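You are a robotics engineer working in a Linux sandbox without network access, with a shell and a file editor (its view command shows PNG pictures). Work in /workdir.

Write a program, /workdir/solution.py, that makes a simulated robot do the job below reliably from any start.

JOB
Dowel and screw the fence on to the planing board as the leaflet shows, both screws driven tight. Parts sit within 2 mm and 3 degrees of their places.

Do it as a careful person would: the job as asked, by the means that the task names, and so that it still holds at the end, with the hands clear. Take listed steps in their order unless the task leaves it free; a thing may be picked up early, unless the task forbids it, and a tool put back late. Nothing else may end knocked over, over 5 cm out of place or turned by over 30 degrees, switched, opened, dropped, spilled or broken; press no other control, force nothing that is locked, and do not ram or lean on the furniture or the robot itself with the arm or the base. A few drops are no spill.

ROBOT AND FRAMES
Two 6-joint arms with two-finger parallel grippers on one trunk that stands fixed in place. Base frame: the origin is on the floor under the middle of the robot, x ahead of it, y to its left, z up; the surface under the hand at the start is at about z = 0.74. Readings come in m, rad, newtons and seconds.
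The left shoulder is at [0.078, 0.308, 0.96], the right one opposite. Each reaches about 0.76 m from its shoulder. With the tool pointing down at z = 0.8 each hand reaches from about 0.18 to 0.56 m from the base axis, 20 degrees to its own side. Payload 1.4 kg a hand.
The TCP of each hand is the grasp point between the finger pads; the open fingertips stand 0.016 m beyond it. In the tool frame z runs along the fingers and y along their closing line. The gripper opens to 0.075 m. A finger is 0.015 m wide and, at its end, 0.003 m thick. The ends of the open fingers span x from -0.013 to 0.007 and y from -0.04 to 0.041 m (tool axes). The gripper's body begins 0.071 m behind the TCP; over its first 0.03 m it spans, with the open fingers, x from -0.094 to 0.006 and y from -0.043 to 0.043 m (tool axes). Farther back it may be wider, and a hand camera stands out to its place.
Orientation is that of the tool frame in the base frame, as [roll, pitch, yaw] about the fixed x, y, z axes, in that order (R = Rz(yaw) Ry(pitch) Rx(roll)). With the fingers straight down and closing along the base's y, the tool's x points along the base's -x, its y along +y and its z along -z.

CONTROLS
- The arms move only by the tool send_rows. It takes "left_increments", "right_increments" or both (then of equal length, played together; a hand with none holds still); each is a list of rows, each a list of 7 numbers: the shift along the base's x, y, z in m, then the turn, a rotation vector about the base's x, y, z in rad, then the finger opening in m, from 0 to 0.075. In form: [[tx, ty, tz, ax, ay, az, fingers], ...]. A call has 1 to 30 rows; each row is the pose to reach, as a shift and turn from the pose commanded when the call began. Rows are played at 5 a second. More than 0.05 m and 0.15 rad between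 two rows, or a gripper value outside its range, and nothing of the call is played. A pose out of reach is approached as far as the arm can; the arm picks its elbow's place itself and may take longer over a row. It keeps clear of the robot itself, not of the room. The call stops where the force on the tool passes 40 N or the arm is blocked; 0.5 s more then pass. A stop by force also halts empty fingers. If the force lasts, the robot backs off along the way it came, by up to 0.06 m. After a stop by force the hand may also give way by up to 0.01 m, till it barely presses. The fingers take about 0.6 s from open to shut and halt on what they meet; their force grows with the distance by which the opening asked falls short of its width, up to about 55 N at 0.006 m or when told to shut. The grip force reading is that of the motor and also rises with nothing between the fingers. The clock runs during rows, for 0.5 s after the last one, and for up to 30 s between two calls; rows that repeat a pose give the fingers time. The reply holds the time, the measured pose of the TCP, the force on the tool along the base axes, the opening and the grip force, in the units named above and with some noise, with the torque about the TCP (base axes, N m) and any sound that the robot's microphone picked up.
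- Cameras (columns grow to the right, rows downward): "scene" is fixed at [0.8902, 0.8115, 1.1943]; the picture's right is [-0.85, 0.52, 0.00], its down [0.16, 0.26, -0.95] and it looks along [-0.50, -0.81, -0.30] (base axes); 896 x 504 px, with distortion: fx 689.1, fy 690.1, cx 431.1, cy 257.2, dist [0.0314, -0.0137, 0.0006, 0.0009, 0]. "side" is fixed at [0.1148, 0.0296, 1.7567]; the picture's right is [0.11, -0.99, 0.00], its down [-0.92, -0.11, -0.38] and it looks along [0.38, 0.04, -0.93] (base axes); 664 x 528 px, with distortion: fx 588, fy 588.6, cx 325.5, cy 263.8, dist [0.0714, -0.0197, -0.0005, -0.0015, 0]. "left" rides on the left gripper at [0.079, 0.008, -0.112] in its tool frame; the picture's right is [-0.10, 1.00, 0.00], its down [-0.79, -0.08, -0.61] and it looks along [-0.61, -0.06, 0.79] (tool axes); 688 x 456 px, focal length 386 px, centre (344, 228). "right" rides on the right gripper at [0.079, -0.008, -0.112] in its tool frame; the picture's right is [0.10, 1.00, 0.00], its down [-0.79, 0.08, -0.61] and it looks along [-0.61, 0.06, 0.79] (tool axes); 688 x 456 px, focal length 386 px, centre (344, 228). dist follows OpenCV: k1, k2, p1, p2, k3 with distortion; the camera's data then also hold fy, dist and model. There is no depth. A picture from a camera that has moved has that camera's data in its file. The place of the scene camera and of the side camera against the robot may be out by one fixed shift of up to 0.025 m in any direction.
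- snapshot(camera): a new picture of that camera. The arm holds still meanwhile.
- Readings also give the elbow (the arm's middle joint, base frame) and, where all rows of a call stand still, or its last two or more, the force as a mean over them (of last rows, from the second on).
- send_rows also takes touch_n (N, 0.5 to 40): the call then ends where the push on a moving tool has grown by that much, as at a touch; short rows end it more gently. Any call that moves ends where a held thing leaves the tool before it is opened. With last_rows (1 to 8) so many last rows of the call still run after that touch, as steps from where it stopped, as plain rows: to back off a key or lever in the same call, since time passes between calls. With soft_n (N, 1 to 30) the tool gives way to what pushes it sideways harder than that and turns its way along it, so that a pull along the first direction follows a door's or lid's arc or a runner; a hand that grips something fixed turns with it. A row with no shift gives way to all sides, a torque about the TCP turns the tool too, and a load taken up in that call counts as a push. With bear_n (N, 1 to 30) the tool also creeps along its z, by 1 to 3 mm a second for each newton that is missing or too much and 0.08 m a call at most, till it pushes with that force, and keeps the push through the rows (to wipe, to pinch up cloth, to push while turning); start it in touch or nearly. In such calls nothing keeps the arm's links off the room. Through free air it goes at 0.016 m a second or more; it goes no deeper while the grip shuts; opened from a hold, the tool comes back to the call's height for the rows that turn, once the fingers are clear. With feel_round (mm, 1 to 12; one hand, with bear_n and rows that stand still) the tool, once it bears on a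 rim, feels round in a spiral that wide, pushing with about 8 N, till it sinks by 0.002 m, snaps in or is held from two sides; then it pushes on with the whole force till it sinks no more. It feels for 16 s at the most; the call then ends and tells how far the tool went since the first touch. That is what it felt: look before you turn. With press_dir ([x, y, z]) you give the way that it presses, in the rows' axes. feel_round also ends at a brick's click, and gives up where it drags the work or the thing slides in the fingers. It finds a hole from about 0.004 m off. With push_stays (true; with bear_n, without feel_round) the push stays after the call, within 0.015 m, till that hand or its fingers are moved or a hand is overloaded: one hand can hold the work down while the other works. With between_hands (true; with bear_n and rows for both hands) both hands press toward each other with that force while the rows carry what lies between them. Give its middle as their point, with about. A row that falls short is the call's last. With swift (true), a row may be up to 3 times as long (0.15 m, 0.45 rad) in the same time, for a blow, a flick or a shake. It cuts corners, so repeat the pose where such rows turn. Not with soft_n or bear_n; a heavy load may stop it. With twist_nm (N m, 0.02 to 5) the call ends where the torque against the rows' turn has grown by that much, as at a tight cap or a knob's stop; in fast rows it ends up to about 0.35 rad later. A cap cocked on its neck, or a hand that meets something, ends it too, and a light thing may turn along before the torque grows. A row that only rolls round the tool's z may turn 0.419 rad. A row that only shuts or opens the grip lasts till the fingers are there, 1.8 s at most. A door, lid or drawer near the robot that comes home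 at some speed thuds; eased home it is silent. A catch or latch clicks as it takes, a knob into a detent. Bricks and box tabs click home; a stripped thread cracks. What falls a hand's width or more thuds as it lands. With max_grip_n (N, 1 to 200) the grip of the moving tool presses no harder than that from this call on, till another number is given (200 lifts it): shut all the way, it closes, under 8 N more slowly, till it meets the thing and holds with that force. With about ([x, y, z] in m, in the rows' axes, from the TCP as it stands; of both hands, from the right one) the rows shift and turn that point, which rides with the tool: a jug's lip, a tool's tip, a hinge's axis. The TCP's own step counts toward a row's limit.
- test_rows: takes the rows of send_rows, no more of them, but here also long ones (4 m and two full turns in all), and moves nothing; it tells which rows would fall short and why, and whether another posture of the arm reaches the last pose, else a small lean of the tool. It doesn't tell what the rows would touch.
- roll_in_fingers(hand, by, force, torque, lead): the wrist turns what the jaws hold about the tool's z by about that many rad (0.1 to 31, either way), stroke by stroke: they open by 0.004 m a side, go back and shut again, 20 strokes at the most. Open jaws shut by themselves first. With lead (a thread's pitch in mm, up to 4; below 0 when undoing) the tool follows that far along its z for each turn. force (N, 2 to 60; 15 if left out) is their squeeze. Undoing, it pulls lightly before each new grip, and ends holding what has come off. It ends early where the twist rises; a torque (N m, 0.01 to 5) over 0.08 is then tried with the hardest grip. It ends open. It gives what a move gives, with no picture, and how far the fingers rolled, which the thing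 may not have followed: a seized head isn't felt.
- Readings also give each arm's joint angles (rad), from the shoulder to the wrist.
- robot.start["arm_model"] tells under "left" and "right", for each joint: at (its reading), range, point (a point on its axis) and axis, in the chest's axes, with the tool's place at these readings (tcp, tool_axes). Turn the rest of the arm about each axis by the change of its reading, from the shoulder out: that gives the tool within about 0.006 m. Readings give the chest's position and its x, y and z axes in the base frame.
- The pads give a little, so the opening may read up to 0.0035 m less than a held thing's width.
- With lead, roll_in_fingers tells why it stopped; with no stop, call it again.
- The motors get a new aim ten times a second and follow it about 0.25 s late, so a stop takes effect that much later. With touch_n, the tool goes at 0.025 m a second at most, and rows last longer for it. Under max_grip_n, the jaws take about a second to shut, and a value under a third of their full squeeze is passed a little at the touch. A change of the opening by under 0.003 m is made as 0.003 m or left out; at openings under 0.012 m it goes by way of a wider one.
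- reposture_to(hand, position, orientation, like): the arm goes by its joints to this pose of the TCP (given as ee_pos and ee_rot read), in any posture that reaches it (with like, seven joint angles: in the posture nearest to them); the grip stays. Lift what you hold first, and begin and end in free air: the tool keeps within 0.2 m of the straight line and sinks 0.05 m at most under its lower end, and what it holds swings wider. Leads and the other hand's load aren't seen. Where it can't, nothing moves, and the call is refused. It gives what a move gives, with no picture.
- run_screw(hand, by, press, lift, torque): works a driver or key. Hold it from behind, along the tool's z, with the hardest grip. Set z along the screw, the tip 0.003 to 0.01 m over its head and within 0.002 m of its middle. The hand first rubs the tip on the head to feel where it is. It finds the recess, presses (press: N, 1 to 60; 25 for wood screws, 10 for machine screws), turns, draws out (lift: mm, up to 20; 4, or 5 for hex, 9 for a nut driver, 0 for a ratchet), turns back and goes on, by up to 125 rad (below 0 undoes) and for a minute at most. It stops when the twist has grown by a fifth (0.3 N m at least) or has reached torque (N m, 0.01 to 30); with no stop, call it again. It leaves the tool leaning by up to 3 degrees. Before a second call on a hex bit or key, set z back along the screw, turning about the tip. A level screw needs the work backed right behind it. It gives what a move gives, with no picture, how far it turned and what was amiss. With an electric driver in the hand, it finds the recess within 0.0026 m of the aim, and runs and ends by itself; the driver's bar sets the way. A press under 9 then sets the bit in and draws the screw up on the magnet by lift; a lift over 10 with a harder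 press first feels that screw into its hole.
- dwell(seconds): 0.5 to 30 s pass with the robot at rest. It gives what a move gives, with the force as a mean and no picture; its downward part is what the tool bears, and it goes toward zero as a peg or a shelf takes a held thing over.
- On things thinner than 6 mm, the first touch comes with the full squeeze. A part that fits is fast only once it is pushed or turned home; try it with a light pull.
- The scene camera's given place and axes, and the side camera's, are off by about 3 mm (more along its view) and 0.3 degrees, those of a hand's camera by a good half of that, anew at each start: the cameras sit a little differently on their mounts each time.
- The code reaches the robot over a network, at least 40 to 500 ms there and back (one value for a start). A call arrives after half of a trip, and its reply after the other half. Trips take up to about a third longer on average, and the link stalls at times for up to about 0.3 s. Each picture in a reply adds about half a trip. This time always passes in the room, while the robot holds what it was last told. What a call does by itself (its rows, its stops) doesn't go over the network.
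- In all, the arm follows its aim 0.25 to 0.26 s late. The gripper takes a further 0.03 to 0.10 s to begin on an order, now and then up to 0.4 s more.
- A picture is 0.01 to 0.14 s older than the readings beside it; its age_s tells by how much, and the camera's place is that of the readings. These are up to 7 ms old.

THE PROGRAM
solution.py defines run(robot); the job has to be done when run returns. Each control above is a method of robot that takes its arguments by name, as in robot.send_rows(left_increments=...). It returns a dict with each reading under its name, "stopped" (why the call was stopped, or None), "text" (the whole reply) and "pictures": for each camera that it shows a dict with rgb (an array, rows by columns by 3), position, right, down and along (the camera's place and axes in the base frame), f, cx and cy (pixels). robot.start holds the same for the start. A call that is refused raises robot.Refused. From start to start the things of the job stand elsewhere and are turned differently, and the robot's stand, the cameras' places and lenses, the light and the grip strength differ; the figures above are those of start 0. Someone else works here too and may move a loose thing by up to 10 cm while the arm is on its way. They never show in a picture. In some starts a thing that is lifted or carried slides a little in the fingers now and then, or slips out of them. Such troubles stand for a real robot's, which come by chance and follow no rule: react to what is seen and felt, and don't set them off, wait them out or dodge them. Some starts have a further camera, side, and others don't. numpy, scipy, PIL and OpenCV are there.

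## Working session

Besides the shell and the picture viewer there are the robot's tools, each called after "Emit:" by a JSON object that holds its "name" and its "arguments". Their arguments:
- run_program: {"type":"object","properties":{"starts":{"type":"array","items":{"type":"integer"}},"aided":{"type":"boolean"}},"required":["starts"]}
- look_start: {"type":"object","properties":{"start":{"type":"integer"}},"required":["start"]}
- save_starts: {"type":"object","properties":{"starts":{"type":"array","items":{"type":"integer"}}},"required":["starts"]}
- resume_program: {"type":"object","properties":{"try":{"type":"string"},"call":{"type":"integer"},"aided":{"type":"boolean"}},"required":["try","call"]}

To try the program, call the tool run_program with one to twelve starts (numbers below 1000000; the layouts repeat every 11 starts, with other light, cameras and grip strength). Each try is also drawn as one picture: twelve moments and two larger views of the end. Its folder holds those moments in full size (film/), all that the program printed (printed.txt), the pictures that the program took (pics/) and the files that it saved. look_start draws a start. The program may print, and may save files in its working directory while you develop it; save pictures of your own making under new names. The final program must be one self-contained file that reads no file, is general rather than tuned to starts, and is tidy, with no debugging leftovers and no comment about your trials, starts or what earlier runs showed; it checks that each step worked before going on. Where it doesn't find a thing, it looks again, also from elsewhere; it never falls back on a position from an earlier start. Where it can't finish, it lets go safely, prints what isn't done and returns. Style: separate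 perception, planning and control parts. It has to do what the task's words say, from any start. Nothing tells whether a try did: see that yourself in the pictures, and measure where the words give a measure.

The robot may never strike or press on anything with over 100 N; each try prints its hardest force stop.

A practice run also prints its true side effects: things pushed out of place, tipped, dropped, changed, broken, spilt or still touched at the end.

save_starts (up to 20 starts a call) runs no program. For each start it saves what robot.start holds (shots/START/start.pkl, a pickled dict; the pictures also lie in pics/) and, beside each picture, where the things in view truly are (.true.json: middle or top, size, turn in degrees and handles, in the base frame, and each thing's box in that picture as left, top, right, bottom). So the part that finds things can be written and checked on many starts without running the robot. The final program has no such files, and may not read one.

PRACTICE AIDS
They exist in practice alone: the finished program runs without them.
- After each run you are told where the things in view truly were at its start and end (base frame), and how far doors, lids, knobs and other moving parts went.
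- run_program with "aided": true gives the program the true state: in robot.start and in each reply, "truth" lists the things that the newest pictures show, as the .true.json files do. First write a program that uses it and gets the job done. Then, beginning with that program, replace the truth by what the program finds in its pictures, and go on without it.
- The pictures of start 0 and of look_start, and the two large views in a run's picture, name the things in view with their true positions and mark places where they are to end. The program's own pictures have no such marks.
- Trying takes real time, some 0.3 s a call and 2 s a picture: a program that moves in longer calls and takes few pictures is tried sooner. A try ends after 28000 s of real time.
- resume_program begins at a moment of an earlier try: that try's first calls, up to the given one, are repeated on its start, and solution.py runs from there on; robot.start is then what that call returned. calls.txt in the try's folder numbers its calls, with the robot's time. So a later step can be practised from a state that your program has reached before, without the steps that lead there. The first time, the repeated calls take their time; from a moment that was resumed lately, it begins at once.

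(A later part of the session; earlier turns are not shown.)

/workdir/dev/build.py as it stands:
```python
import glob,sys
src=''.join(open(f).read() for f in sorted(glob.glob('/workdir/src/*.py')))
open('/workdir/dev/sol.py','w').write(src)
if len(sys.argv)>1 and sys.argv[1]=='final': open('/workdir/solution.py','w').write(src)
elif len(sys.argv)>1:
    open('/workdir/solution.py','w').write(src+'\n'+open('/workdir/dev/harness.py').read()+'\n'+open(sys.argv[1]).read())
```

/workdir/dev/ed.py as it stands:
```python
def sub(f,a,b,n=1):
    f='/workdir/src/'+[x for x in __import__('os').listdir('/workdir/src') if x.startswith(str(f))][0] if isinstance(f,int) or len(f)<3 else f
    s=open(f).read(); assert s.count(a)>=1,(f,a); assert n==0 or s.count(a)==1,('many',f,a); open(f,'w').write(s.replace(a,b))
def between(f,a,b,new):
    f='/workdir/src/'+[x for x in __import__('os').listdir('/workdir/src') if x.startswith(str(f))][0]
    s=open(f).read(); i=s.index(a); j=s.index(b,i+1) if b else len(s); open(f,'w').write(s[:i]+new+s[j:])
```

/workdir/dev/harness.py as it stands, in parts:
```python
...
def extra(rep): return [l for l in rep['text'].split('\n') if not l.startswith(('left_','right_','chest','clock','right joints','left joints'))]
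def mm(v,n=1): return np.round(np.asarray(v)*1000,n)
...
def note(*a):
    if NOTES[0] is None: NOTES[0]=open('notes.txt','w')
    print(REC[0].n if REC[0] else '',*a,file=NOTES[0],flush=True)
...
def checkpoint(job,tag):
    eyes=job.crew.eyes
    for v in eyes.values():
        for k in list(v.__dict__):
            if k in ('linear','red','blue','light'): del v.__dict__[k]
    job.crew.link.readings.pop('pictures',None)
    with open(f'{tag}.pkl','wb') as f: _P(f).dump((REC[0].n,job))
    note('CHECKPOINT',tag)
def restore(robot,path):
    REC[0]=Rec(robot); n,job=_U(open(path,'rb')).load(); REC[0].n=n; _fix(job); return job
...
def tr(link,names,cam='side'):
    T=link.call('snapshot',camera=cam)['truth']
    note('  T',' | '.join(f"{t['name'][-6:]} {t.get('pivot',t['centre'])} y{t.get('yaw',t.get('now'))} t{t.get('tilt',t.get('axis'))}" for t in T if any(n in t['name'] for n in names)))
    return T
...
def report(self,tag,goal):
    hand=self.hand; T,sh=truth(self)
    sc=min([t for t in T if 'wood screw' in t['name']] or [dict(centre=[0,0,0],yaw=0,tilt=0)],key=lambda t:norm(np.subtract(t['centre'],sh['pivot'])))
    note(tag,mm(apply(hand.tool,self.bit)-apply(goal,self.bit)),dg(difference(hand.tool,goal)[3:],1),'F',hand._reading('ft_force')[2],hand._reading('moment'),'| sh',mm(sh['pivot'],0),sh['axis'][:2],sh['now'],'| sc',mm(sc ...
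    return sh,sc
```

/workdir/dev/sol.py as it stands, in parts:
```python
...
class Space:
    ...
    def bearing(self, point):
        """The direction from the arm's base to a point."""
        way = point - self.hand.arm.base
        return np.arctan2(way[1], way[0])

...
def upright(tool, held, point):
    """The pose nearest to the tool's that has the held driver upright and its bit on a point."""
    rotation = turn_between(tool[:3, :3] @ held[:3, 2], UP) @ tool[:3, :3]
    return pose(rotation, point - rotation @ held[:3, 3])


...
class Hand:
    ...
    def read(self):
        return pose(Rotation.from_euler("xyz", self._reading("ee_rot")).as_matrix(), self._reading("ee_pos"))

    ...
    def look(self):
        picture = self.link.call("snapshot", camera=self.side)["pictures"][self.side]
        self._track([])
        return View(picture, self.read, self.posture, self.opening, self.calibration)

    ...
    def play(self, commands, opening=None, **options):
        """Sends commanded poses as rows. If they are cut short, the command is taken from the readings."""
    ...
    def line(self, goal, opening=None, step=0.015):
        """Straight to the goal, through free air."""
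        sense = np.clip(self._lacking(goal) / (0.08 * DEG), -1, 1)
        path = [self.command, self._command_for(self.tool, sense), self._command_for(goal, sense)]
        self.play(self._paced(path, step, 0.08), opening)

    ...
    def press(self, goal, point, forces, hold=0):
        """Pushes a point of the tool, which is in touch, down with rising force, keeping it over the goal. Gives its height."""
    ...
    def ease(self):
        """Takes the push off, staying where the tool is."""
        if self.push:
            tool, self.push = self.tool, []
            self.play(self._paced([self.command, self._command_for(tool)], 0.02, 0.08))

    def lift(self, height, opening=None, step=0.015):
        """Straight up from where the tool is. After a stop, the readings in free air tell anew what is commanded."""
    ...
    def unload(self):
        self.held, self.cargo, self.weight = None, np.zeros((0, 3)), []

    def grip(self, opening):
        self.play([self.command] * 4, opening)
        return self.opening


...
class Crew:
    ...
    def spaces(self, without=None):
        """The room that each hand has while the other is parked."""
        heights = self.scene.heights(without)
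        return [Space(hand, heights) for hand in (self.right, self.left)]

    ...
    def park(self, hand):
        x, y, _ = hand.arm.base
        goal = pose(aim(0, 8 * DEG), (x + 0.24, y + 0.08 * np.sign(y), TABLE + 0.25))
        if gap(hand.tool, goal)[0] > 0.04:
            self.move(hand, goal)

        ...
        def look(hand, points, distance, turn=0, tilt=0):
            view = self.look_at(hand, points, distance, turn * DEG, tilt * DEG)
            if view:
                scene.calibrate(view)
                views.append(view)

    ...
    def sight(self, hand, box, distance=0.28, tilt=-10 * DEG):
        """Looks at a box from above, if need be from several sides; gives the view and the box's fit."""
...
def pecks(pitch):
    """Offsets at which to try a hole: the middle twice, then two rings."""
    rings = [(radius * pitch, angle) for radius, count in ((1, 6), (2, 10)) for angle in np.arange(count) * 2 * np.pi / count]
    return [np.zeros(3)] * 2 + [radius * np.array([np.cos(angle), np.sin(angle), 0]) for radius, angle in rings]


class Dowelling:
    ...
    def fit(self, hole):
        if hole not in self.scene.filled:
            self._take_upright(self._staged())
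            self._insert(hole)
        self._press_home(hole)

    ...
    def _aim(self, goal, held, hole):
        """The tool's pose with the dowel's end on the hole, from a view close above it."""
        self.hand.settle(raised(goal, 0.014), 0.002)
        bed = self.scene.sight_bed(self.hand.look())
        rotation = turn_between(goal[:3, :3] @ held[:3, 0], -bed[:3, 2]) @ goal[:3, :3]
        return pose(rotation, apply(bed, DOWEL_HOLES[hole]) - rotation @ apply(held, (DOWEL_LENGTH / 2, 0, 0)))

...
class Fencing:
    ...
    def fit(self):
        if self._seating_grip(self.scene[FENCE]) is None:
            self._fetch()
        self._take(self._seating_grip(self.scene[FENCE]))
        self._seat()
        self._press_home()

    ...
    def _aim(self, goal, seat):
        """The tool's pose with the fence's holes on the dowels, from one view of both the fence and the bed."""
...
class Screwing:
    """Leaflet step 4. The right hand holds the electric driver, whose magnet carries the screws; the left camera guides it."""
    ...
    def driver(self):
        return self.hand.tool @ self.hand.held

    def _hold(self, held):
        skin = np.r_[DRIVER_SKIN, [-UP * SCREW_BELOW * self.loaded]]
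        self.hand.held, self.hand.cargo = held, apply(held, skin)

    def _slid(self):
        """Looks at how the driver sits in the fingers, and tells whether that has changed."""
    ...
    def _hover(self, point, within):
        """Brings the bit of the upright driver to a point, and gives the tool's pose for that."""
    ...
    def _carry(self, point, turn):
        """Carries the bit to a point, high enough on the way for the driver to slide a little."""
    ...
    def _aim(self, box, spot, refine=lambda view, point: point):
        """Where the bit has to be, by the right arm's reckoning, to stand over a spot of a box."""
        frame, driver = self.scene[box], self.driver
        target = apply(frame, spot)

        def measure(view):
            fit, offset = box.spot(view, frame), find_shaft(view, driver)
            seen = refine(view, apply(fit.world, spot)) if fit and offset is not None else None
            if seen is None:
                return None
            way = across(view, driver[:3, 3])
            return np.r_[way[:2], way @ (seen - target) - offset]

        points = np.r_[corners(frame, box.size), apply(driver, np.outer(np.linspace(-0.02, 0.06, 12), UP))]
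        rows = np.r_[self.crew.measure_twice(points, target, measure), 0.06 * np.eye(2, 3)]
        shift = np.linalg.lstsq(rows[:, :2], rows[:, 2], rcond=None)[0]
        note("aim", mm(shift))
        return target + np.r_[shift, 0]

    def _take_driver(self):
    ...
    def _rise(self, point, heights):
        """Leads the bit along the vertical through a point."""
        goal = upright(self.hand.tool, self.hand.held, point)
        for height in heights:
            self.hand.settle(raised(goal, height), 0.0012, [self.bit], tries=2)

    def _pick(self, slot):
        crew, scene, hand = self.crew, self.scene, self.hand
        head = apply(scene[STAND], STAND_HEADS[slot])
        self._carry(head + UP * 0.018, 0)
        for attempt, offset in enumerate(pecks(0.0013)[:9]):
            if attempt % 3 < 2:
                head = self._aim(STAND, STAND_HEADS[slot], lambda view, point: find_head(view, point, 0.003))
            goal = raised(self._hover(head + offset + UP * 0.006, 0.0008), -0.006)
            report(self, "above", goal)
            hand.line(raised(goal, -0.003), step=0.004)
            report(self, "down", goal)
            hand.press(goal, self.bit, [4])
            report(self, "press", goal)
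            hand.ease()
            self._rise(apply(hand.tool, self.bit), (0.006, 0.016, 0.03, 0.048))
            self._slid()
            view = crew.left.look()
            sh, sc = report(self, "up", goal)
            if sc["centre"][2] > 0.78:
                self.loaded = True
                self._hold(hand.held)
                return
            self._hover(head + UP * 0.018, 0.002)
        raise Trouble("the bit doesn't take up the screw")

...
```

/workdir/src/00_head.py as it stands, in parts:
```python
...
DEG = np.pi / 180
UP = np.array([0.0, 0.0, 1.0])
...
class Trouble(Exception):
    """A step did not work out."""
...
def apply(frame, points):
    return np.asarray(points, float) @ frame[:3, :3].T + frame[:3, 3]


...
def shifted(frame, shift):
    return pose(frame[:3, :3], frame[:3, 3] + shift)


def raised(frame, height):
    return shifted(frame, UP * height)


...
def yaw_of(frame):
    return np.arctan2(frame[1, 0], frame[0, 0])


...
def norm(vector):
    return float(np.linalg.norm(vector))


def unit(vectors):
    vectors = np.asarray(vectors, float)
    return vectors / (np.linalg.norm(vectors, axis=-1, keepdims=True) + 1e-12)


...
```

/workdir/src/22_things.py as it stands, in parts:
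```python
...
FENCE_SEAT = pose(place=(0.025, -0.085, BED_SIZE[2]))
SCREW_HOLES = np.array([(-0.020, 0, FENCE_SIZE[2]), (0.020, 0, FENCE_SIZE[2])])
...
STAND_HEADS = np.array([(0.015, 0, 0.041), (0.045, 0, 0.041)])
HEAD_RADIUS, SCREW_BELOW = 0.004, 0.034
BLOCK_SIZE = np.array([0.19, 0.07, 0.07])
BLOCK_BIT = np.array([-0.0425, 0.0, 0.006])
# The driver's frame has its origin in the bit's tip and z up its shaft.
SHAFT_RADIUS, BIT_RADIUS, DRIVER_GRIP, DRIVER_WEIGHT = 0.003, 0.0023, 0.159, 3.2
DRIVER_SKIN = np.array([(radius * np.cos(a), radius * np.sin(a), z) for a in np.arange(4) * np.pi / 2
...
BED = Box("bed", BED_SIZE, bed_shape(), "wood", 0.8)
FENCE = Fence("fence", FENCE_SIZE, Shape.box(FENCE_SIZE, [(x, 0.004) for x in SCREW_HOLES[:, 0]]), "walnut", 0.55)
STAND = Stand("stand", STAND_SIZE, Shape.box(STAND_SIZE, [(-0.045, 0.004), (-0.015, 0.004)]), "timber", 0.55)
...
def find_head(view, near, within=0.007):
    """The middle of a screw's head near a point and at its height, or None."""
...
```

```bash
cd /workdir; cat > dev/n <<'E'
#!/bin/bash
# dev/n [run] : notes
r=${1:-$(ls -d /workdir/runs/* | tail -1)}; [ -d "$r" ] || r=$(ls -d /workdir/runs/$1* | tail -1)
sed 's/  */ /g; s/\[ /[/g; s/ \]/]/g; s/\. / /g; s/\.\]/]/g; s/ \[\]$//' $r/notes.txt | cut -c1-${W:-240}
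E
chmod +x dev/n; dev/n
```

```text
387 in hand [1.7 0.9 -0.1] [0.5 0.1 161.2]
395 CHECKPOINT driver
396 in hand [0.2 -0.8 -0.7] [0.8 0.1 161]
398 in hand [0.9 -0.6 -1.5] [1.3 -0.1 161.3]
400 in hand [-0.7 0.2 0.6] [1.1 -0.3 161]
402 shaft 0.61
402 outlook -3.0 0.41 True
405 shaft 0.74
405 outlook -93.0 0.29 True
405 aim [-2.8 -2.2]
407 in hand [0.1 0.2 -0.3] [1.6 -0.2 161.2]
408 above [0 -0.4 6.1] [-0.1 -0 0] F -2.8 [0.03, 0.03, -0.02] | sh [444 83 787] [-0.01, 0.0] -0.1 | sc [443 83 763] 11.0 2
410 down [0.1 1.2 0] [0.4 -0.1 -0.1] F -1.9 [-0.03, 0.01, 0.02] | sh [444 86 781] [-0.01, -0.01] -0.1 | sc [444 84 763] 3.0 4
412 press [0.6 3 0.9] [0.6 -0.2 0.1] F 1.0 [0.0, -0.01, -0.03] | sh [444 86 780] [-0.01, -0.01] -0.1 | sc [444 85 763] 7.0 3
419 in hand [-0.2 -0.7 -0.3] [1.4 0.3 161]
421 up [1.2 4.1 48.7] [-0.1 0 0.1] F -3.8 [0.02, 0.01, 0.0] | sh [446 87 829] [0.0, 0.01] -0.1 | sc [444 86 763] -1.0 4
423 in hand [0.2 -0 0] [1.4 -0.3 161.5]
426 shaft 0.59
426 outlook -3.0 0.41 True
429 shaft 0.74
429 outlook -93.0 0.29 True
429 aim [-2.1 2.1]
431 in hand [-0.3 -0.2 0.3] [1.1 -0.1 161.2]
432 above [-0.2 0.4 7.1] [0.2 0.1 0.1] F -2.8 [-0.02, -0.02, 0.0] | sh [445 88 788] [0.0, 0.0] -0.1 | sc [444 86 763] -1.0 4
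434 down [-0.3 1.5 -0.2] [0.1 -0.2 0.2] F -1.4 [-0.03, 0.25, 0.02] | sh [445 88 780] [-0.01, 0.0] -0.2 | sc [445 87 763] 5.0 4
436 press [0.9 2.9 1.4] [0.3 -0.4 0.3] F 1.4 [-0.13, 0.14, 0.06] | sh [445 88 780] [-0.01, 0.0] -0.1 | sc [445 87 763] 19.0 4
444 in hand [1.5 -0.3 5] [1.5 -0.3 165]
446 up [0.8 3.2 49.5] [0.2 -0.1 0.2] F -2.7 [0.02, 0.01, -0.02] | sh [448 93 826] [-0.02, -0.02] -0.1 | sc [444 87 763] 17.0 3
448 in hand [-0.4 -0.2 -0.1] [1.4 -0 164.5]
455 in hand [0.2 0.2 -0.5] [1.1 -0.4 164.9]
456 above [-0.3 -0.5 6.4] [-0.1 0.1 -0] F -4.1 [0.02, -0.05, 0.01] | sh [445 87 787] [0.0, 0.0] -0.1 | sc [444 87 763] 17.0 3
458 down [0.1 2.1 -0.8] [0.2 -0.1 0.1] F -0.1 [-0.09, 0.1, -0.03] | sh [447 89 780] [0.0, 0.0] -0.1 | sc [446 88 763] 11.0 5
460 press [1.7 3.6 1.1] [0.5 -0.4 0.1] F 1.1 [0.09, 0.0, 0.02] | sh [447 90 780] [-0.01, -0.01] -0.1 | sc [446 88 763] 9.0 4
468 in hand [0 0 0.2] [1.1 -0.1 165.1]
470 up [0.2 3.6 49.3] [-0 0.3 0.3] F -5.0 [0.02, -0.04, -0.03] | sh [447 91 830] [0.0, 0.0] -0.1 | sc [446 89 763] 5.0 3
472 in hand [0 0 -0.5] [1.3 -0.2 164.8]
475 shaft 0.62
475 outlook -3.0 0.41 True
478 shaft 0.74
478 outlook -93.0 0.29 True
478 aim [-0.4 4.4]
487 in hand [0.2 1.2 -0] [1.3 -1.2 165.2]
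488 above [0.2 -0.7 5.7] [-0 0 0] F -3.2 [-0.05, 0.04, -0.05] | sh [448 90 786] [0.0, 0.0] -0.1 | sc [446 89 763] 5.0 3
490 down [1.4 2.1 0.1] [0.2 -0.4 -0.1] F -3.1 [-0.02, 0.03, -0.01] | sh [450 92 781] [-0.01, 0.0] 0.1 | sc [446 89 763] 5.0 3
492 press [2.5 3 1.6] [0.3 -0.6 -0] F -0.2 [0.07, -0.11, 0.0] | sh [450 92 781] [-0.01, 0.0] 0.7 | sc [446 89 763] 5.0 3
499 in hand [0.1 0.1 -0.3] [1.3 -0.4 164.9]
501 up [2.5 3.1 49.9] [0.1 -0.1 -0] F -3.2 [-0.04, -0.04, -0.01] | sh [451 93 831] [-0.01, 0.0] 0.8 | sc [447 89 763] 5.0 4
503 in hand [0.5 0 -0.6] [1.6 -0.2 165.1]
506 shaft 0.61
506 outlook -3.0 0.41 True
509 shaft 0.72
509 outlook -93.0 0.29 True
509 aim [0.9 5.5]
512 in hand [0.1 0.2 -0.4] [1.4 -0.4 164.9]
513 above [0.4 0 6.4] [-0.1 -0.2 0.2] F -2.9 [-0.03, 0.04, 0.02] | sh [448 91 787] [-0.01, 0.01] 0.8 | sc [447 89 763] 5.0 4
515 down [2.7 1.4 0.1] [0.5 -0.4 -0.3] F -0.7 [-0.18, 0.11, 0.0] | sh [450 93 780] [-0.01, -0.01] 0.8 | sc [449 92 763] 12.0 4
517 press [3.3 2.7 1.5] [0.6 -0.5 -0.1] F 0.8 [0.01, -0.01, -0.01] | sh [450 93 780] [-0.01, -0.01] 0.8 | sc [449 92 763] 5.0 4
525 in hand [0.3 -0.4 -0] [1.3 -0 165.2]
527 up [3.8 2.5 48.7] [0.1 -0.1 -0.2] F -4.4 [0.04, 0.01, 0.03] | sh [452 94 829] [-0.01, 0.0] 0.8 | sc [449 92 763] 26.0 3
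529 in hand [0.2 -0.4 0.2] [1.2 0.2 165.2]
532 in hand [-0.1 -0.7 0.5] [1.1 0 165.1]
533 above [-0.6 0.3 5.6] [-0 0 0] F -1.4 [-0.06, 0.07, -0.06] | sh [446 91 786] [0.0, 0.0] 0.8 | sc [449 92 763] 26.0 3
535 down [2.5 1.3 0.4] [0.4 -0.3 -0] F -1.7 [-0.02, 0.04, 0.0] | sh [449 92 781] [-0.01, -0.01] 0.8 | sc [450 92 763] 26.0 3
537 press [1.1 0.1 -0.7] [0.2 -0 0] F -0.7 [-0.02, 0.04, 0.0] | sh [447 89 778] [0.0, 0.0] 0.8 | sc [448 90 763] 47.0 3
544 in hand [0.1 -0.1 -0.2] [1.7 -0.2 165]
546 up [0.8 -1.5 45.8] [0 0.1 -0.1] F -3.7 [0.01, -0.01, -0.05] | sh [448 89 827] [0.0, 0.0] 0.8 | sc [448 89 811] 49.0 0
546 CHECKPOINT screw
548 in hand [0.2 -0.2 0.1] [1.5 -0.2 165.2]
550 in hand [1.7 0.5 8] [1.5 -0.7 170.4]
553 in hand [-0.2 -0.1 0.3] [1.3 -0.6 170.4]
555 shaft 0.78
555 outlook -97.0 0.41 True
557 shaft 0.66
557 outlook -25.0 0.34 True
557 aim [-2.6 -1.9]
561 in hand [0.1 0.3 0.1] [1.7 -0.8 170.6]
562 above [0.2 0.9 0.5] [0.2 -0.2 0.1] F -2.5 [-0.04, 0.14, -0.04] | sh [462 -265 826] [-0.01, -0.01] 0.8 | sc [462 -265 810] 79.0 0
570 in [-0.2 -0.1 -26.6] [0.4 -0.3 -0.3] F 0.6 [-0.27, 0.21, 0.09] | sh [463 -264 795] [-0.02, -0.03] -92.9 | sc [462 -265 779] -16.0 3
571 CHECKPOINT inhole
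573 2 [0.9 -0.7 0.5] [-0.1 -0.4 -0.2] F 3.0 [-0.27, 0.21, 0.06] | sh [463 -264 795] [-0.01, -0.02] -92.9 | sc [462 -265 779] -16.0 3
573 ['stops so far: 9, the hardest at 49 N']
575 4 [0.3 -0 0.3] [-0.1 -0.3 -0] F 2.4 [-0.19, 0.21, 0.1] | sh [463 -265 794] [-0.01, -0.02] -118.8 | sc [462 -265 779] -42.0 2
575 ['stops so far: 9, the hardest at 49 N']
577 6 [-0.4 -0.5 -0.3] [-0.1 0 0] F 5.3 [-0.12, 0.19, 0.09] | sh [462 -265 794] [-0.01, -0.02] -199.5 | sc [462 -265 779] -122.0 2
577 ['stops so far: 9, the hardest at 49 N']
579 8 [0.2 0.2 -0.2] [-0.1 -0.2 0.1] F 7.4 [-0.06, 0.21, 0.11] | sh [462 -266 793] [-0.01, -0.01] -403.8 | sc [461 -266 778] 34.0 0
579 ['stops so far: 9, the hardest at 49 N']
581 10 [0.2 -1.2 -1.6] [-0.3 -0.1 -0] F 7.3 [-0.01, 0.12, 0.09] | sh [461 -266 792] [-0.01, -0.01] -609.5 | sc [461 -266 777] -172.0 0
581 ['stops so far: 9, the hardest at 49 N']
583 12 [-0 -0.2 -0.9] [-0.4 -0.1 0.1] F 9.5 [-0.05, 0.13, 0.15] | sh [461 -266 791] [-0.01, -0.01] -877.5 | sc [461 -266 775] -80.0 0
583 ['stops so far: 9, the hardest at 49 N']
585 14 [0.5 -0.4 -1.9] [-0.5 -0.2 0.5] F 10.7 [-0.06, 0.04, 0.19] | sh [461 -266 789] [-0.01, -0.01] -1261.5 | sc [461 -266 773] -103.0 0
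585 ['stops so far: 9, the hardest at 49 N']
587 16 [0.5 0.2 -1.8] [-0.4 -0.3 0.4] F 15.5 [-0.2, 0.27, 0.24] | sh [461 -266 787] [-0.01, -0.01] -1683.2 | sc [461 -266 771] -165.0 0
587 ['stops so far: 9, the hardest at 49 N']
589 18 [0.7 -0.1 -1.8] [-0.5 -0.4 0.3] F 15.4 [-0.02, 0.2, 0.29] | sh [461 -266 785] [-0.01, -0.01] -2112.6 | sc [461 -266 769] 126.0 0
589 ['stops so far: 9, the hardest at 49 N']
591 20 [0.4 -0.2 -1.6] [-0.4 -0.4 0.6] F 19.7 [-0.26, 0.29, 0.52] | sh [461 -266 783] [-0.01, -0.01] -2336.0 | sc [461 -266 768] -96.0 0
591 ['stops so far: 9, the hardest at 49 N']
593 20 [0 -0 -0.1] [-0.4 -0.5 0.5] F 21.7 [-0.29, 0.35, 0.54] | sh [461 -266 783] [-0.01, -0.02] -2337.5 | sc [461 -266 768] -97.0 0
593 ['stops so far: 9, the hardest at 49 N']
595 22 [0.3 -0.4 0.1] [-0.4 -0.5 0.5] F 22.0 [-0.23, 0.26, 0.55] | sh [461 -266 783] [-0.01, -0.02] -2339.7 | sc [461 -266 768] -99.0 0
595 ['stops so far: 9, the hardest at 49 N']
597 22 [-0.2 0 -0.1] [-0.4 -0.4 0.9] F 21.9 [-0.22, 0.31, 0.6] | sh [461 -266 783] [-0.01, -0.02] -2342.2 | sc [461 -266 768] -101.0 0
597 ['stops so far: 9, the hardest at 49 N']
599 24 [0.4 -0.1 0.1] [-0.5 -1 1.2] F 25.5 [-0.26, 0.32, 0.63] | sh [461 -266 783] [-0.02, -0.01] -2345.6 | sc [461 -266 768] -103.0 0
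599 ['stops so far: 9, the hardest at 49 N']
601 24 [0 -0.1 0] [-0.5 -0.7 1] F 23.2 [-0.23, 0.23, 0.66] | sh [461 -266 783] [-0.01, -0.01] -2349.1 | sc [461 -266 768] -105.0 0
601 ['stops so far: 9, the hardest at 49 N']
606 T fence [0.481, -0.264, 0.775] y-174.0 t0 | screw [0.461, -0.266, 0.768] y-106.0 t0 | screw [0.476, 0.098, 0.763] y16.0 t2 | shaft [0.463, -0.264, 0.804] y-2349.7 t[-0.01, -0.01, 1.0]
606 CHECKPOINT driven
```

```bash
cd /workdir; python3 - <<'E'
exec(open('/workdir/dev/ed.py').read())
sub(22,'0.003, 0.0023, 0.159, 3.2','0.003, 0.0023, 0.150, 3.2')
between(50,'    def _pick(self',None,'''    def _bear(self, force, hold=0):
        """Bears on the bit where it stands, with the driver upright. Gives the bit's place."""
        hand, before = self.hand, self.driver[:3, 3]
        goal = upright(hand.tool, hand.held, before)
        hand.press(goal, self.bit, [force], hold)
        report(self, force, goal)
        place = self.driver[:3, 3]
        if norm(place[:2] - before[:2]) > 0.006:
            hand.push, hand.trim = [], np.zeros(6)
            hand.lift(0.02)
            raise Trouble("the bit slipped off the screw")
        return place

    def _pick(self, slot):
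        crew, scene, hand = self.crew, self.scene, self.hand
        head = apply(scene[STAND], STAND_HEADS[slot])
        self._carry(head + UP * 0.018, 0)
        for attempt in range(5):
            head = self._aim(STAND, STAND_HEADS[slot], lambda view, point: find_head(view, point, 0.003))
            goal = raised(self._hover(head - 0.001 * self.driver[:3, 0] + UP * 0.005, 0.0008), -0.005)
            report(self, "above", goal)
            hand.line(raised(goal, -0.002), step=0.004)
            report(self, "down", goal)
            for force in (2, 4, 6, 7):
                self._bear(force)
            hand.ease()
            self._rise(apply(hand.tool, self.bit), (0.006, 0.016, 0.03, 0.048))
            self._slid()
            view = crew.left.look()
            sh, sc = report(self, "up", goal)
            if sc["centre"][2] > 0.78:
                self.loaded = True
                self._hold(hand.held)
                return
            self._hover(head + UP * 0.018, 0.002)
        raise Trouble("the bit doesn't take up the screw")

    def _insert(self, hole):
        mouth = apply(self.scene[FENCE], SCREW_HOLES[hole])
        self._carry(mouth + UP * (SCREW_BELOW + 0.012), 70 * DEG)
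        mouth = self._aim(FENCE, SCREW_HOLES[hole])
        goal = self._hover(mouth + UP * (SCREW_BELOW + 0.006), 0.001)
        report(self, "above", goal)
        self._rise(mouth + UP * SCREW_BELOW, (-0.004, -0.012, -0.02, -0.025))
        report(self, "in", goal)

    def _drive(self, hole):
        hand = self.hand
        self.loaded = False
        for force in (3, 6, 10, 14, 17, 20, 22, 22, 22, 24, 24, 24, 24):
            self._bear(force, 4)
            note([l for l in extra({"text": hand.heard}) if "so far" not in l])
        self._bear(10)
        self._bear(2)
        hand.lift(0.04)
        self._hold(hand.held)
        self.crew.left.look()

    def put_away(self):
        crew, scene, hand = self.crew, self.scene, self.hand
        foot = self.holster[:3, 3]
        mouth = foot + UP * (BLOCK_SIZE[2] - BLOCK_BIT[2])
        self._carry(mouth + UP * 0.012, yaw_of(self.holster) - crew.spaces()[0].bearing(foot))
        for offset in pecks(0.003):
            goal = self._hover(mouth + offset + UP * 0.006, 0.001)
            report(self, "above", goal)
            self._rise(mouth + offset, (-0.004, -0.009))
            report(self, "down", goal)
            if self.driver[2, 3] < mouth[2] - 0.005:
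                break
            hand.lift(0.01)
        else:
            raise Trouble("the driver doesn't go into its block")
        self._rise(np.r_[self.driver[:2, 3], foot[2]], (0.04, 0.022, 0.006, -0.002))
        report(self, "in", goal)
        self._let_go()

    def _let_go(self):
        hand, back = self.hand, -0.07 * unit(self.driver[:3, 0] * (1, 1, 0))
        tool = hand.tool
        hand.unload()
        hand.line(tool)
        hand.play([hand.command] * 2, hand.opening + 0.006)
        hand.grip(0.075)
        hand.line(shifted(hand.tool, back))
        self.scene.driver_home = True
''')
sub(50,'''        note("aim", mm(shift))
''','''        note("aim", mm(shift))
''')
sub(50,'''            if seen is None:
                return None
''','''            if seen is None:
                return None
            self.scene.place(box, fit.world)
''')
E
cat > dev/e17.py <<'E'
@guarded
def run(robot):
    job=restore(robot,'/workdir/runs/037_start0/fence.pkl'); crew=job.crew; scene=crew.scene; hand=crew.right; left=crew.left
    scene.place(FENCE,scene[BED]@FENCE_SEAT); hand.adrift=True; hand.lift(.01)
    job.S=S=Screwing(crew); S._take_driver(); checkpoint(job,'driver')
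    for k in (0,1):
        S._pick(k); checkpoint(job,f'screw{k}')
        S._insert(k); left.look(); S._drive(k); checkpoint(job,f'driven{k}')
    S.put_away(); crew.park(hand); crew.sight(hand,FENCE); crew.park(hand); tr(crew.link,['shaft','wood screw','fence'],'scene')
E
python3 dev/build.py dev/e17.py
```

```text
(no output)
```

Emit:
{"name": "resume_program", "arguments": {"try": "037_start0", "call": 379, "aided": true}}

```text
start 0: the program ran to its end; ended at 1033 s after 284 calls; force stops 0; side effects: none; picture: runs/042_start0/film.png
truly, at the start (base frame, m): rebated birch bed middle [0.449, -0.182, 0.752], turned 95.0 degrees; walnut fence middle [0.638, 0.02, 0.751], turned -179.0 degrees; wooden dowel middle [0.609, -0.084, 0.744], turned 139.0 degrees; wooden dowel middle [0.605, 0.083, 0.744], turned 42.0 degrees; wood screw middle [0.443, 0.083, 0.763], turned 11.0 degrees; wood screw middle [0.473, 0.088, 0.763], turned 11.0 degrees; walnut peg middle [0.405, 0.321, 0.765], turned 90.0 degrees; walnut peg middle [0.405, 0.289, 0.765], turned 90.0 degrees; walnut peg middle [0.405, 0.257, 0.765], turned 90.0 degrees; peg block middle [0.405, 0.273, 0.751], turned -90.0 degrees; electric cross screwdriver middle [0.567, -0.371, 0.899], turned 0.0 degrees; walnut peg middle [0.405, 0.225, 0.765], turned 90.0 degrees; way bar (green end pushed in: it drives in; red: o middle [0.567, -0.376, 0.848], slid to 0.005 (shut -0.005, open 0.005); electric cross screwdriver shaft middle [0.567, -0.37, 0.795], turned to 0.0 degrees (shut 0.0, open 360.0); cross screwdriver middle [0.651, -0.37, 0.841], turned 0.0 degrees; tool block middle [0.61, -0.37, 0.775], turned 0.0 degrees
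truly, at the end (base frame, m): rebated birch bed middle [0.448, -0.181, 0.752], turned 96.0 degrees; walnut fence middle [0.481, -0.264, 0.775], turned -174.0 degrees; wood screw middle [0.461, -0.265, 0.768], turned -37.0 degrees; wood screw middle [0.501, -0.262, 0.768], turned -6.0 degrees; walnut peg middle [0.405, 0.321, 0.765], turned 90.0 degrees; walnut peg middle [0.405, 0.289, 0.765], turned 90.0 degrees; walnut peg middle [0.405, 0.257, 0.765], turned 90.0 degrees; peg block middle [0.405, 0.273, 0.751], turned -90.0 degrees; electric cross screwdriver middle [0.57, -0.369, 0.899], turned 0.0 degrees; walnut peg middle [0.405, 0.225, 0.765], turned 90.0 degrees; way bar (green end pushed in: it drives in; red: o middle [0.569, -0.374, 0.848], slid to 0.005 (shut -0.005, open 0.005); electric cross screwdriver shaft middle [0.568, -0.369, 0.795], turned to -5245.9 degrees (shut 0.0, open 360.0); cross screwdriver middle [0.651, -0.37, 0.841], turned 0.0 degrees; tenoned rail middle [0.585, 0.297, 0.756], turned -91.0 degrees; tool block middle [0.61, -0.37, 0.775], turned 0.0 degrees; slotted stile middle [0.525, 0.16, 0.756], turned 1.0 degrees
truly, parts that move: way bar (green end pushed in: it drives in; red: o slides from -5 (shut) to 5 (open) mm: 5 at the start, 5 to 5 on the way, 5 at the end; electric cross screwdriver shaft turns from 0 (shut) to 360 (open) degrees: 0 at the start, -5246.3 to 0.1 on the way, -5245.9 at the end
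```

```bash
cd /workdir; dev/n | grep -v "shaft 0\|outlook\|^[0-9]*$" | awk '!/in hand/ || NR%4==0'
```

```text
394 CHECKPOINT driver
397 in hand [1 0.1 -1.5] [1.7 -0.2 150.4]
404 aim [-2.7 -1.9]
408 above [-0.2 0 4.4] [0.1 0.1 0.2] F -2.6 [0.05, -0.05, -0.04] | sh [444 82 785] [0.0, 0.0] 0.1 | sc [443 83 763] 11.0 2
410 down [0.2 1.6 -0.1] [0.4 -0.4 0.2] F -2.3 [-0.04, 0.11, -0.03] | sh [444 83 781] [-0.01, 0.0] 0.1 | sc [444 83 763] 16.0 2
412 2 [-0.1 -1 -1] [0 -0.1 -0] F -0.6 [-0.01, -0.02, -0.04] | sh [443 82 778] [0.0, 0.01] 0.1 | sc [443 82 763] 43.0 1
414 4 [1.5 1.3 0.2] [0.3 -0.3 0.1] F 0.3 [-0.01, -0.03, -0.05] | sh [445 83 778] [-0.01, 0.0] 0.1 | sc [444 82 763] 42.0 2
416 6 [1 -0.4 0.6] [-0 -0.4 0.2] F 2.7 [0.06, -0.02, 0.05] | sh [445 82 778] [-0.01, 0.01] -46.0 | sc [444 82 763] 2.0 2
418 7 [0 0.9 0.3] [-0.1 -0.3 0.4] F 2.8 [0.06, -0.07, 0.03] | sh [445 83 778] [-0.01, 0.01] -232.4 | sc [444 83 763] 176.0 2
429 up [-0.2 1.4 46.8] [0 0.4 0.9] F -2.1 [-0.01, -0.01, -0.03] | sh [443 85 828] [0.0, 0.0] -354.1 | sc [443 85 812] 54.0 0
429 CHECKPOINT screw0
439 aim [-2.2 -0.7]
446 above [0.8 0.3 0.4] [0.1 -0.1 0.1] F -3.6 [0.01, 0.04, -0.03] | sh [463 -265 826] [0.0, 0.0] -354.1 | sc [463 -265 810] 83.0 0
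451 in [-0.5 -0.4 -29.2] [-0.2 0.2 0.2] F -2.8 [0.01, 0.03, 0.05] | sh [461 -266 796] [0.0, 0.01] -354.1 | sc [461 -266 780] 84.0 2
454 3 [0.7 0.3 -1.3] [-0.1 0 -0] F 0.4 [0.0, 0.01, 0.02] | sh [461 -266 795] [0.0, 0.01] -354.1 | sc [461 -266 779] 80.0 1
456 6 [0.7 0.3 0] [-0.1 -0.1 0] F 3.5 [-0.01, 0.06, 0.05] | sh [462 -266 795] [0.0, 0.01] -388.0 | sc [462 -266 779] 50.0 1
458 10 [0.9 -0.7 -0] [-0.2 -0.3 0.3] F 3.2 [0.19, 0.04, 0.11] | sh [462 -266 794] [0.0, 0.01] -482.6 | sc [461 -266 779] -44.0 1
460 14 [0.4 0.1 -1.3] [-0.2 -0.2 0.3] F 7.2 [0.19, 0.04, 0.13] | sh [461 -266 792] [0.0, 0.01] -863.6 | sc [461 -266 777] -65.0 0
462 17 [0.3 -0.5 -2.2] [-0.3 -0.3 0.4] F 10.1 [0.22, 0.02, 0.17] | sh [461 -266 790] [0.0, 0.01] -1346.2 | sc [461 -266 774] 173.0 0
464 20 [0.8 -0.3 -2.7] [-0.3 -0.4 0.6] F 13.8 [0.15, 0.12, 0.26] | sh [461 -266 787] [0.0, 0.01] -2004.6 | sc [461 -266 771] -125.0 0
466 22 [0.3 -0.4 -3.1] [-0.4 -0.4 0.5] F 15.9 [0.1, 0.11, 0.27] | sh [461 -266 783] [0.0, 0.01] -2620.6 | sc [461 -266 768] -20.0 0
468 22 [0.1 0.2 -0.5] [-0.3 -0.4 0.6] F 18.8 [-0.11, 0.18, 0.47] | sh [461 -266 783] [0.0, 0.01] -2629.3 | sc [461 -266 768] -28.0 0
470 22 [0 -0.1 0.1] [-0.4 -0.6 0.7] F 18.7 [-0.05, 0.14, 0.45] | sh [461 -266 783] [0.0, 0.01] -2631.1 | sc [461 -266 768] -29.0 0
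472 24 [0.4 0.1 0] [-0.3 -0.7 0.9] F 22.1 [-0.15, 0.19, 0.54] | sh [461 -266 783] [0.0, 0.01] -2635.7 | sc [461 -266 768] -33.0 0
474 24 [-0.1 -0.4 -0] [-0.4 -0.7 0.7] F 21.7 [-0.12, 0.22, 0.57] | sh [461 -266 783] [-0.01, 0.01] -2639.0 | sc [461 -266 768] -36.0 0
476 24 [0.1 0.1 -0.2] [-0.4 -0.8 0.8] F 20.8 [-0.12, 0.17, 0.52] | sh [461 -266 783] [-0.01, 0.01] -2640.4 | sc [461 -266 768] -36.0 0
478 24 [0.1 -0.5 -0.1] [-0.5 -0.6 0.8] F 20.9 [-0.13, 0.17, 0.48] | sh [461 -266 783] [0.0, 0.01] -2641.8 | sc [461 -266 768] -37.0 0
480 10 [-1.8 1.2 -0.6] [-0.2 -0.1 0.4] F 5.2 [0.07, 0.1, 0.16] | sh [461 -266 783] [0.0, 0.01] -2642.0 | sc [461 -266 768] -37.0 0
482 2 [-2.2 -0.1 -0.6] [-0.2 0.3 0.1] F -1.7 [0.05, 0.0, 0.01] | sh [461 -266 783] [0.0, 0.01] -2642.0 | sc [461 -266 768] -37.0 0
485 CHECKPOINT driven0
487 in hand [-0.2 0.3 -0.1] [0.8 -0.9 156.3]
495 aim [-0.9 -2.1]
498 in hand [-0.2 -0.8 -0.7] [0.6 -0.1 156]
499 above [0.5 0.5 5.1] [0.2 -0.1 0.1] F -3.6 [-0.01, -0.01, 0.0] | sh [476 86 786] [0.0, 0.01] -2642.0 | sc [474 88 763] 11.0 2
501 down [-0.9 2 -0.2] [0.2 -0.3 0.2] F -2.5 [0.0, 0.02, 0.03] | sh [475 87 781] [-0.01, 0.0] -2642.0 | sc [475 88 763] 10.0 1
503 2 [0.1 -0.8 -1.4] [0.1 -0.1 -0] F -1.8 [-0.04, 0.01, 0.04] | sh [474 86 778] [0.0, 0.01] -2642.0 | sc [474 87 763] 12.0 2
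505 4 [0.4 1 1.1] [0.2 -0.1 0.1] F 1.5 [0.04, -0.04, 0.03] | sh [474 86 778] [0.0, 0.0] -2641.9 | sc [474 87 763] 16.0 2
507 6 [0.6 0.3 0.1] [0.2 -0.1 0] F 3.0 [0.04, 0.01, -0.01] | sh [474 86 778] [0.0, 0.0] -2641.9 | sc [474 87 763] 16.0 2
509 7 [1.5 0.6 0.6] [0.2 -0.5 0.2] F 4.3 [-0.1, 0.05, 0.01] | sh [475 87 778] [0.0, 0.01] -2792.1 | sc [475 87 763] -134.0 2
519 up [0.7 2.2 49.2] [0.1 -0 0.8] F -3.0 [0.0, -0.04, 0.0] | sh [477 88 830] [-0.01, 0.01] -2935.5 | sc [477 88 814] 80.0 0
519 CHECKPOINT screw1
525 in hand [-0.7 -0.2 0.3] [0.5 -0.7 158.6]
529 aim [-4.3 1.1]
535 above [-0.9 0.3 -0] [0.1 0.3 0.1] F -3.1 [0.01, -0.01, 0.01] | sh [500 -261 826] [0.0, 0.0] -2935.5 | sc [500 -261 810] 109.0 0
540 in [0.6 -0.2 -30.3] [-0 -0.2 0.1] F -2.2 [-0.02, -0.03, 0.02] | sh [501 -261 795] [-0.01, 0.0] -2935.5 | sc [501 -261 780] 113.0 2
543 3 [0.1 -0.5 -0.1] [-0.1 -0.1 -0.1] F -0.9 [0.02, -0.01, 0.0] | sh [501 -262 795] [0.0, 0.0] -2935.5 | sc [501 -262 779] 112.0 1
545 6 [0.4 -0.1 -0.1] [-0.1 -0.1 -0] F 1.8 [0.08, 0.03, 0.05] | sh [501 -262 795] [0.0, 0.0] -2965.9 | sc [501 -262 779] 82.0 1
547 10 [1.1 -0.3 -0] [-0.2 -0.4 0] F 4.1 [0.18, 0.0, 0.08] | sh [501 -262 794] [0.0, 0.0] -3091.1 | sc [501 -262 779] -43.0 1
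549 14 [0.9 -0.6 -1.4] [-0.3 -0.3 0.1] F 7.2 [0.21, -0.01, 0.12] | sh [501 -262 792] [0.0, 0.01] -3411.3 | sc [501 -262 777] -3.0 0
551 17 [0.9 -0.6 -1.8] [-0.4 -0.6 0.5] F 11.1 [0.2, -0.02, 0.15] | sh [501 -262 790] [0.0, 0.01] -3902.3 | sc [501 -262 774] -134.0 0
553 20 [0.1 0.1 -3] [-0.4 -0.4 0.7] F 13.2 [0.13, 0.04, 0.19] | sh [501 -262 787] [0.0, 0.01] -4536.3 | sc [501 -262 771] -47.0 0
555 22 [0.5 -0.4 -2.9] [-0.5 -0.5 0.7] F 15.5 [0.11, 0.1, 0.29] | sh [501 -262 784] [0.0, 0.01] -5169.4 | sc [501 -262 768] 41.0 0
557 22 [-0.2 -0.3 -1.1] [-0.5 -0.5 0.5] F 18.0 [-0.06, 0.13, 0.47] | sh [501 -262 783] [0.0, 0.01] -5210.7 | sc [501 -262 768] 0.0 0
559 22 [-0 0.1 -0] [-0.5 -0.4 0.6] F 18.9 [-0.09, 0.13, 0.5] | sh [501 -262 783] [0.0, 0.01] -5212.6 | sc [501 -262 768] -1.0 0
561 24 [2.3 -0.9 1.4] [-0.8 -1.1 0.9] F 21.7 [-0.09, 0.18, 0.54] | sh [501 -262 783] [-0.01, 0.01] -5216.7 | sc [501 -262 768] -5.0 0
563 24 [-1.8 0.5 -1] [-0.6 -0.4 0.7] F 21.4 [-0.09, 0.21, 0.52] | sh [501 -262 783] [0.0, 0.01] -5217.7 | sc [501 -262 768] -5.0 0
565 24 [0.1 -0.2 -0.1] [-0.7 -0.7 0.7] F 21.8 [-0.15, 0.23, 0.52] | sh [501 -262 783] [-0.01, 0.01] -5219.4 | sc [501 -262 768] -6.0 0
567 24 [-0.4 0 -0.3] [-0.6 -0.6 0.8] F 22.2 [-0.09, 0.2, 0.57] | sh [501 -262 783] [-0.01, 0.01] -5220.9 | sc [501 -262 768] -6.0 0
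569 10 [-1.7 1.8 -0.3] [-0.2 -0 0.6] F 6.1 [-0.03, 0.08, 0.3] | sh [501 -262 783] [0.0, 0.01] -5221.3 | sc [501 -262 768] -6.0 0
571 2 [-0.9 0.1 -0.7] [-0.2 0 0.1] F -2.4 [0.08, -0.01, 0.0] | sh [501 -262 783] [0.0, 0.0] -5221.3 | sc [501 -262 768] -6.0 0
574 CHECKPOINT driven1
585 in hand [0.8 0.6 0.3] [-0.1 -0.5 159.3]
586 above [0 -0.3 -1.2] [0.1 -0.2 -0.2] F -2.6 [0.01, 0.05, 0.03] | sh [570 -368 816] [-0.01, 0.0] -5221.3 | sc [501 -262 768] -6.0 0
590 down [0.4 -0.1 -10.1] [0.1 -0.1 -0.1] F 3.5 [0.03, 0.82, 0.03] | sh [570 -368 808] [0.0, 0.0] -5221.3 | sc [501 -262 768] -6.0 0
598 above [0.2 -0 0.5] [0 -0 0.1] F -4.8 [0.03, -0.09, 0.01] | sh [570 -369 818] [0.0, 0.0] -5221.3 | sc [501 -262 768] -6.0 0
602 down [0.8 -0.4 -10.5] [-0.1 -0.5 0] F 1.4 [0.03, 0.51, 0.0] | sh [570 -369 808] [-0.01, 0.0] -5221.3 | sc [501 -262 768] -6.0 0
613 in hand [0.1 -0 -0.1] [0.3 0.2 158.1]
614 above [-0.2 0.7 -0.5] [-0.1 0 0] F -3.5 [0.04, 0.04, 0.04] | sh [573 -368 818] [0.0, 0.0] -5221.3 | sc [501 -262 768] -6.0 0
619 down [7.2 -2 -8.9] [-0.3 -1.4 -0.1] F -1.8 [-0.02, 0.03, -0.06] | sh [581 -370 810] [-0.03, 0.01] -5221.2 | sc [501 -262 768] -6.0 0
629 above [-0.5 0.2 -0.4] [0.1 0.2 -0.2] F -2.3 [0.01, -0.04, -0.02] | sh [571 -366 818] [0.0, 0.0] -5221.2 | sc [501 -262 768] -6.0 0
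633 down [-0 0.6 -9.5] [-0 -0.3 -0.1] F 2.0 [0.02, 0.64, -0.06] | sh [571 -367 809] [-0.01, 0.0] -5220.7 | sc [501 -262 768] -6.0 0
644 above [0.5 0.2 0] [0.1 -0.1 0.1] F -2.8 [0.0, 0.01, -0.04] | sh [569 -366 818] [0.0, 0.0] -5220.7 | sc [501 -262 768] -6.0 0
649 down [1.1 -1.1 -12.7] [-0.1 0 0.1] F -2.5 [-0.09, 0.05, -0.03] | sh [570 -368 805] [0.0, 0.01] -5221.1 | sc [501 -262 768] -6.0 0
654 in [1 -1.8 -70.8] [0 -0.1 0] F -1.6 [-0.02, 0.03, -0.06] | sh [567 -370 746] [0.01, 0.0] -5246.3 | sc [501 -262 768] -6.0 0
663 T fence [0.481, -0.264, 0.775] y-174.0 t0 | screw [0.461, -0.265, 0.768] y-37.0 t0 | screw [0.501, -0.262, 0.768] y-6.0 t0 | shaft [0.567, -0.37, 0.746] y-5245.9 t[0.02, 0.01, 1.0]
```

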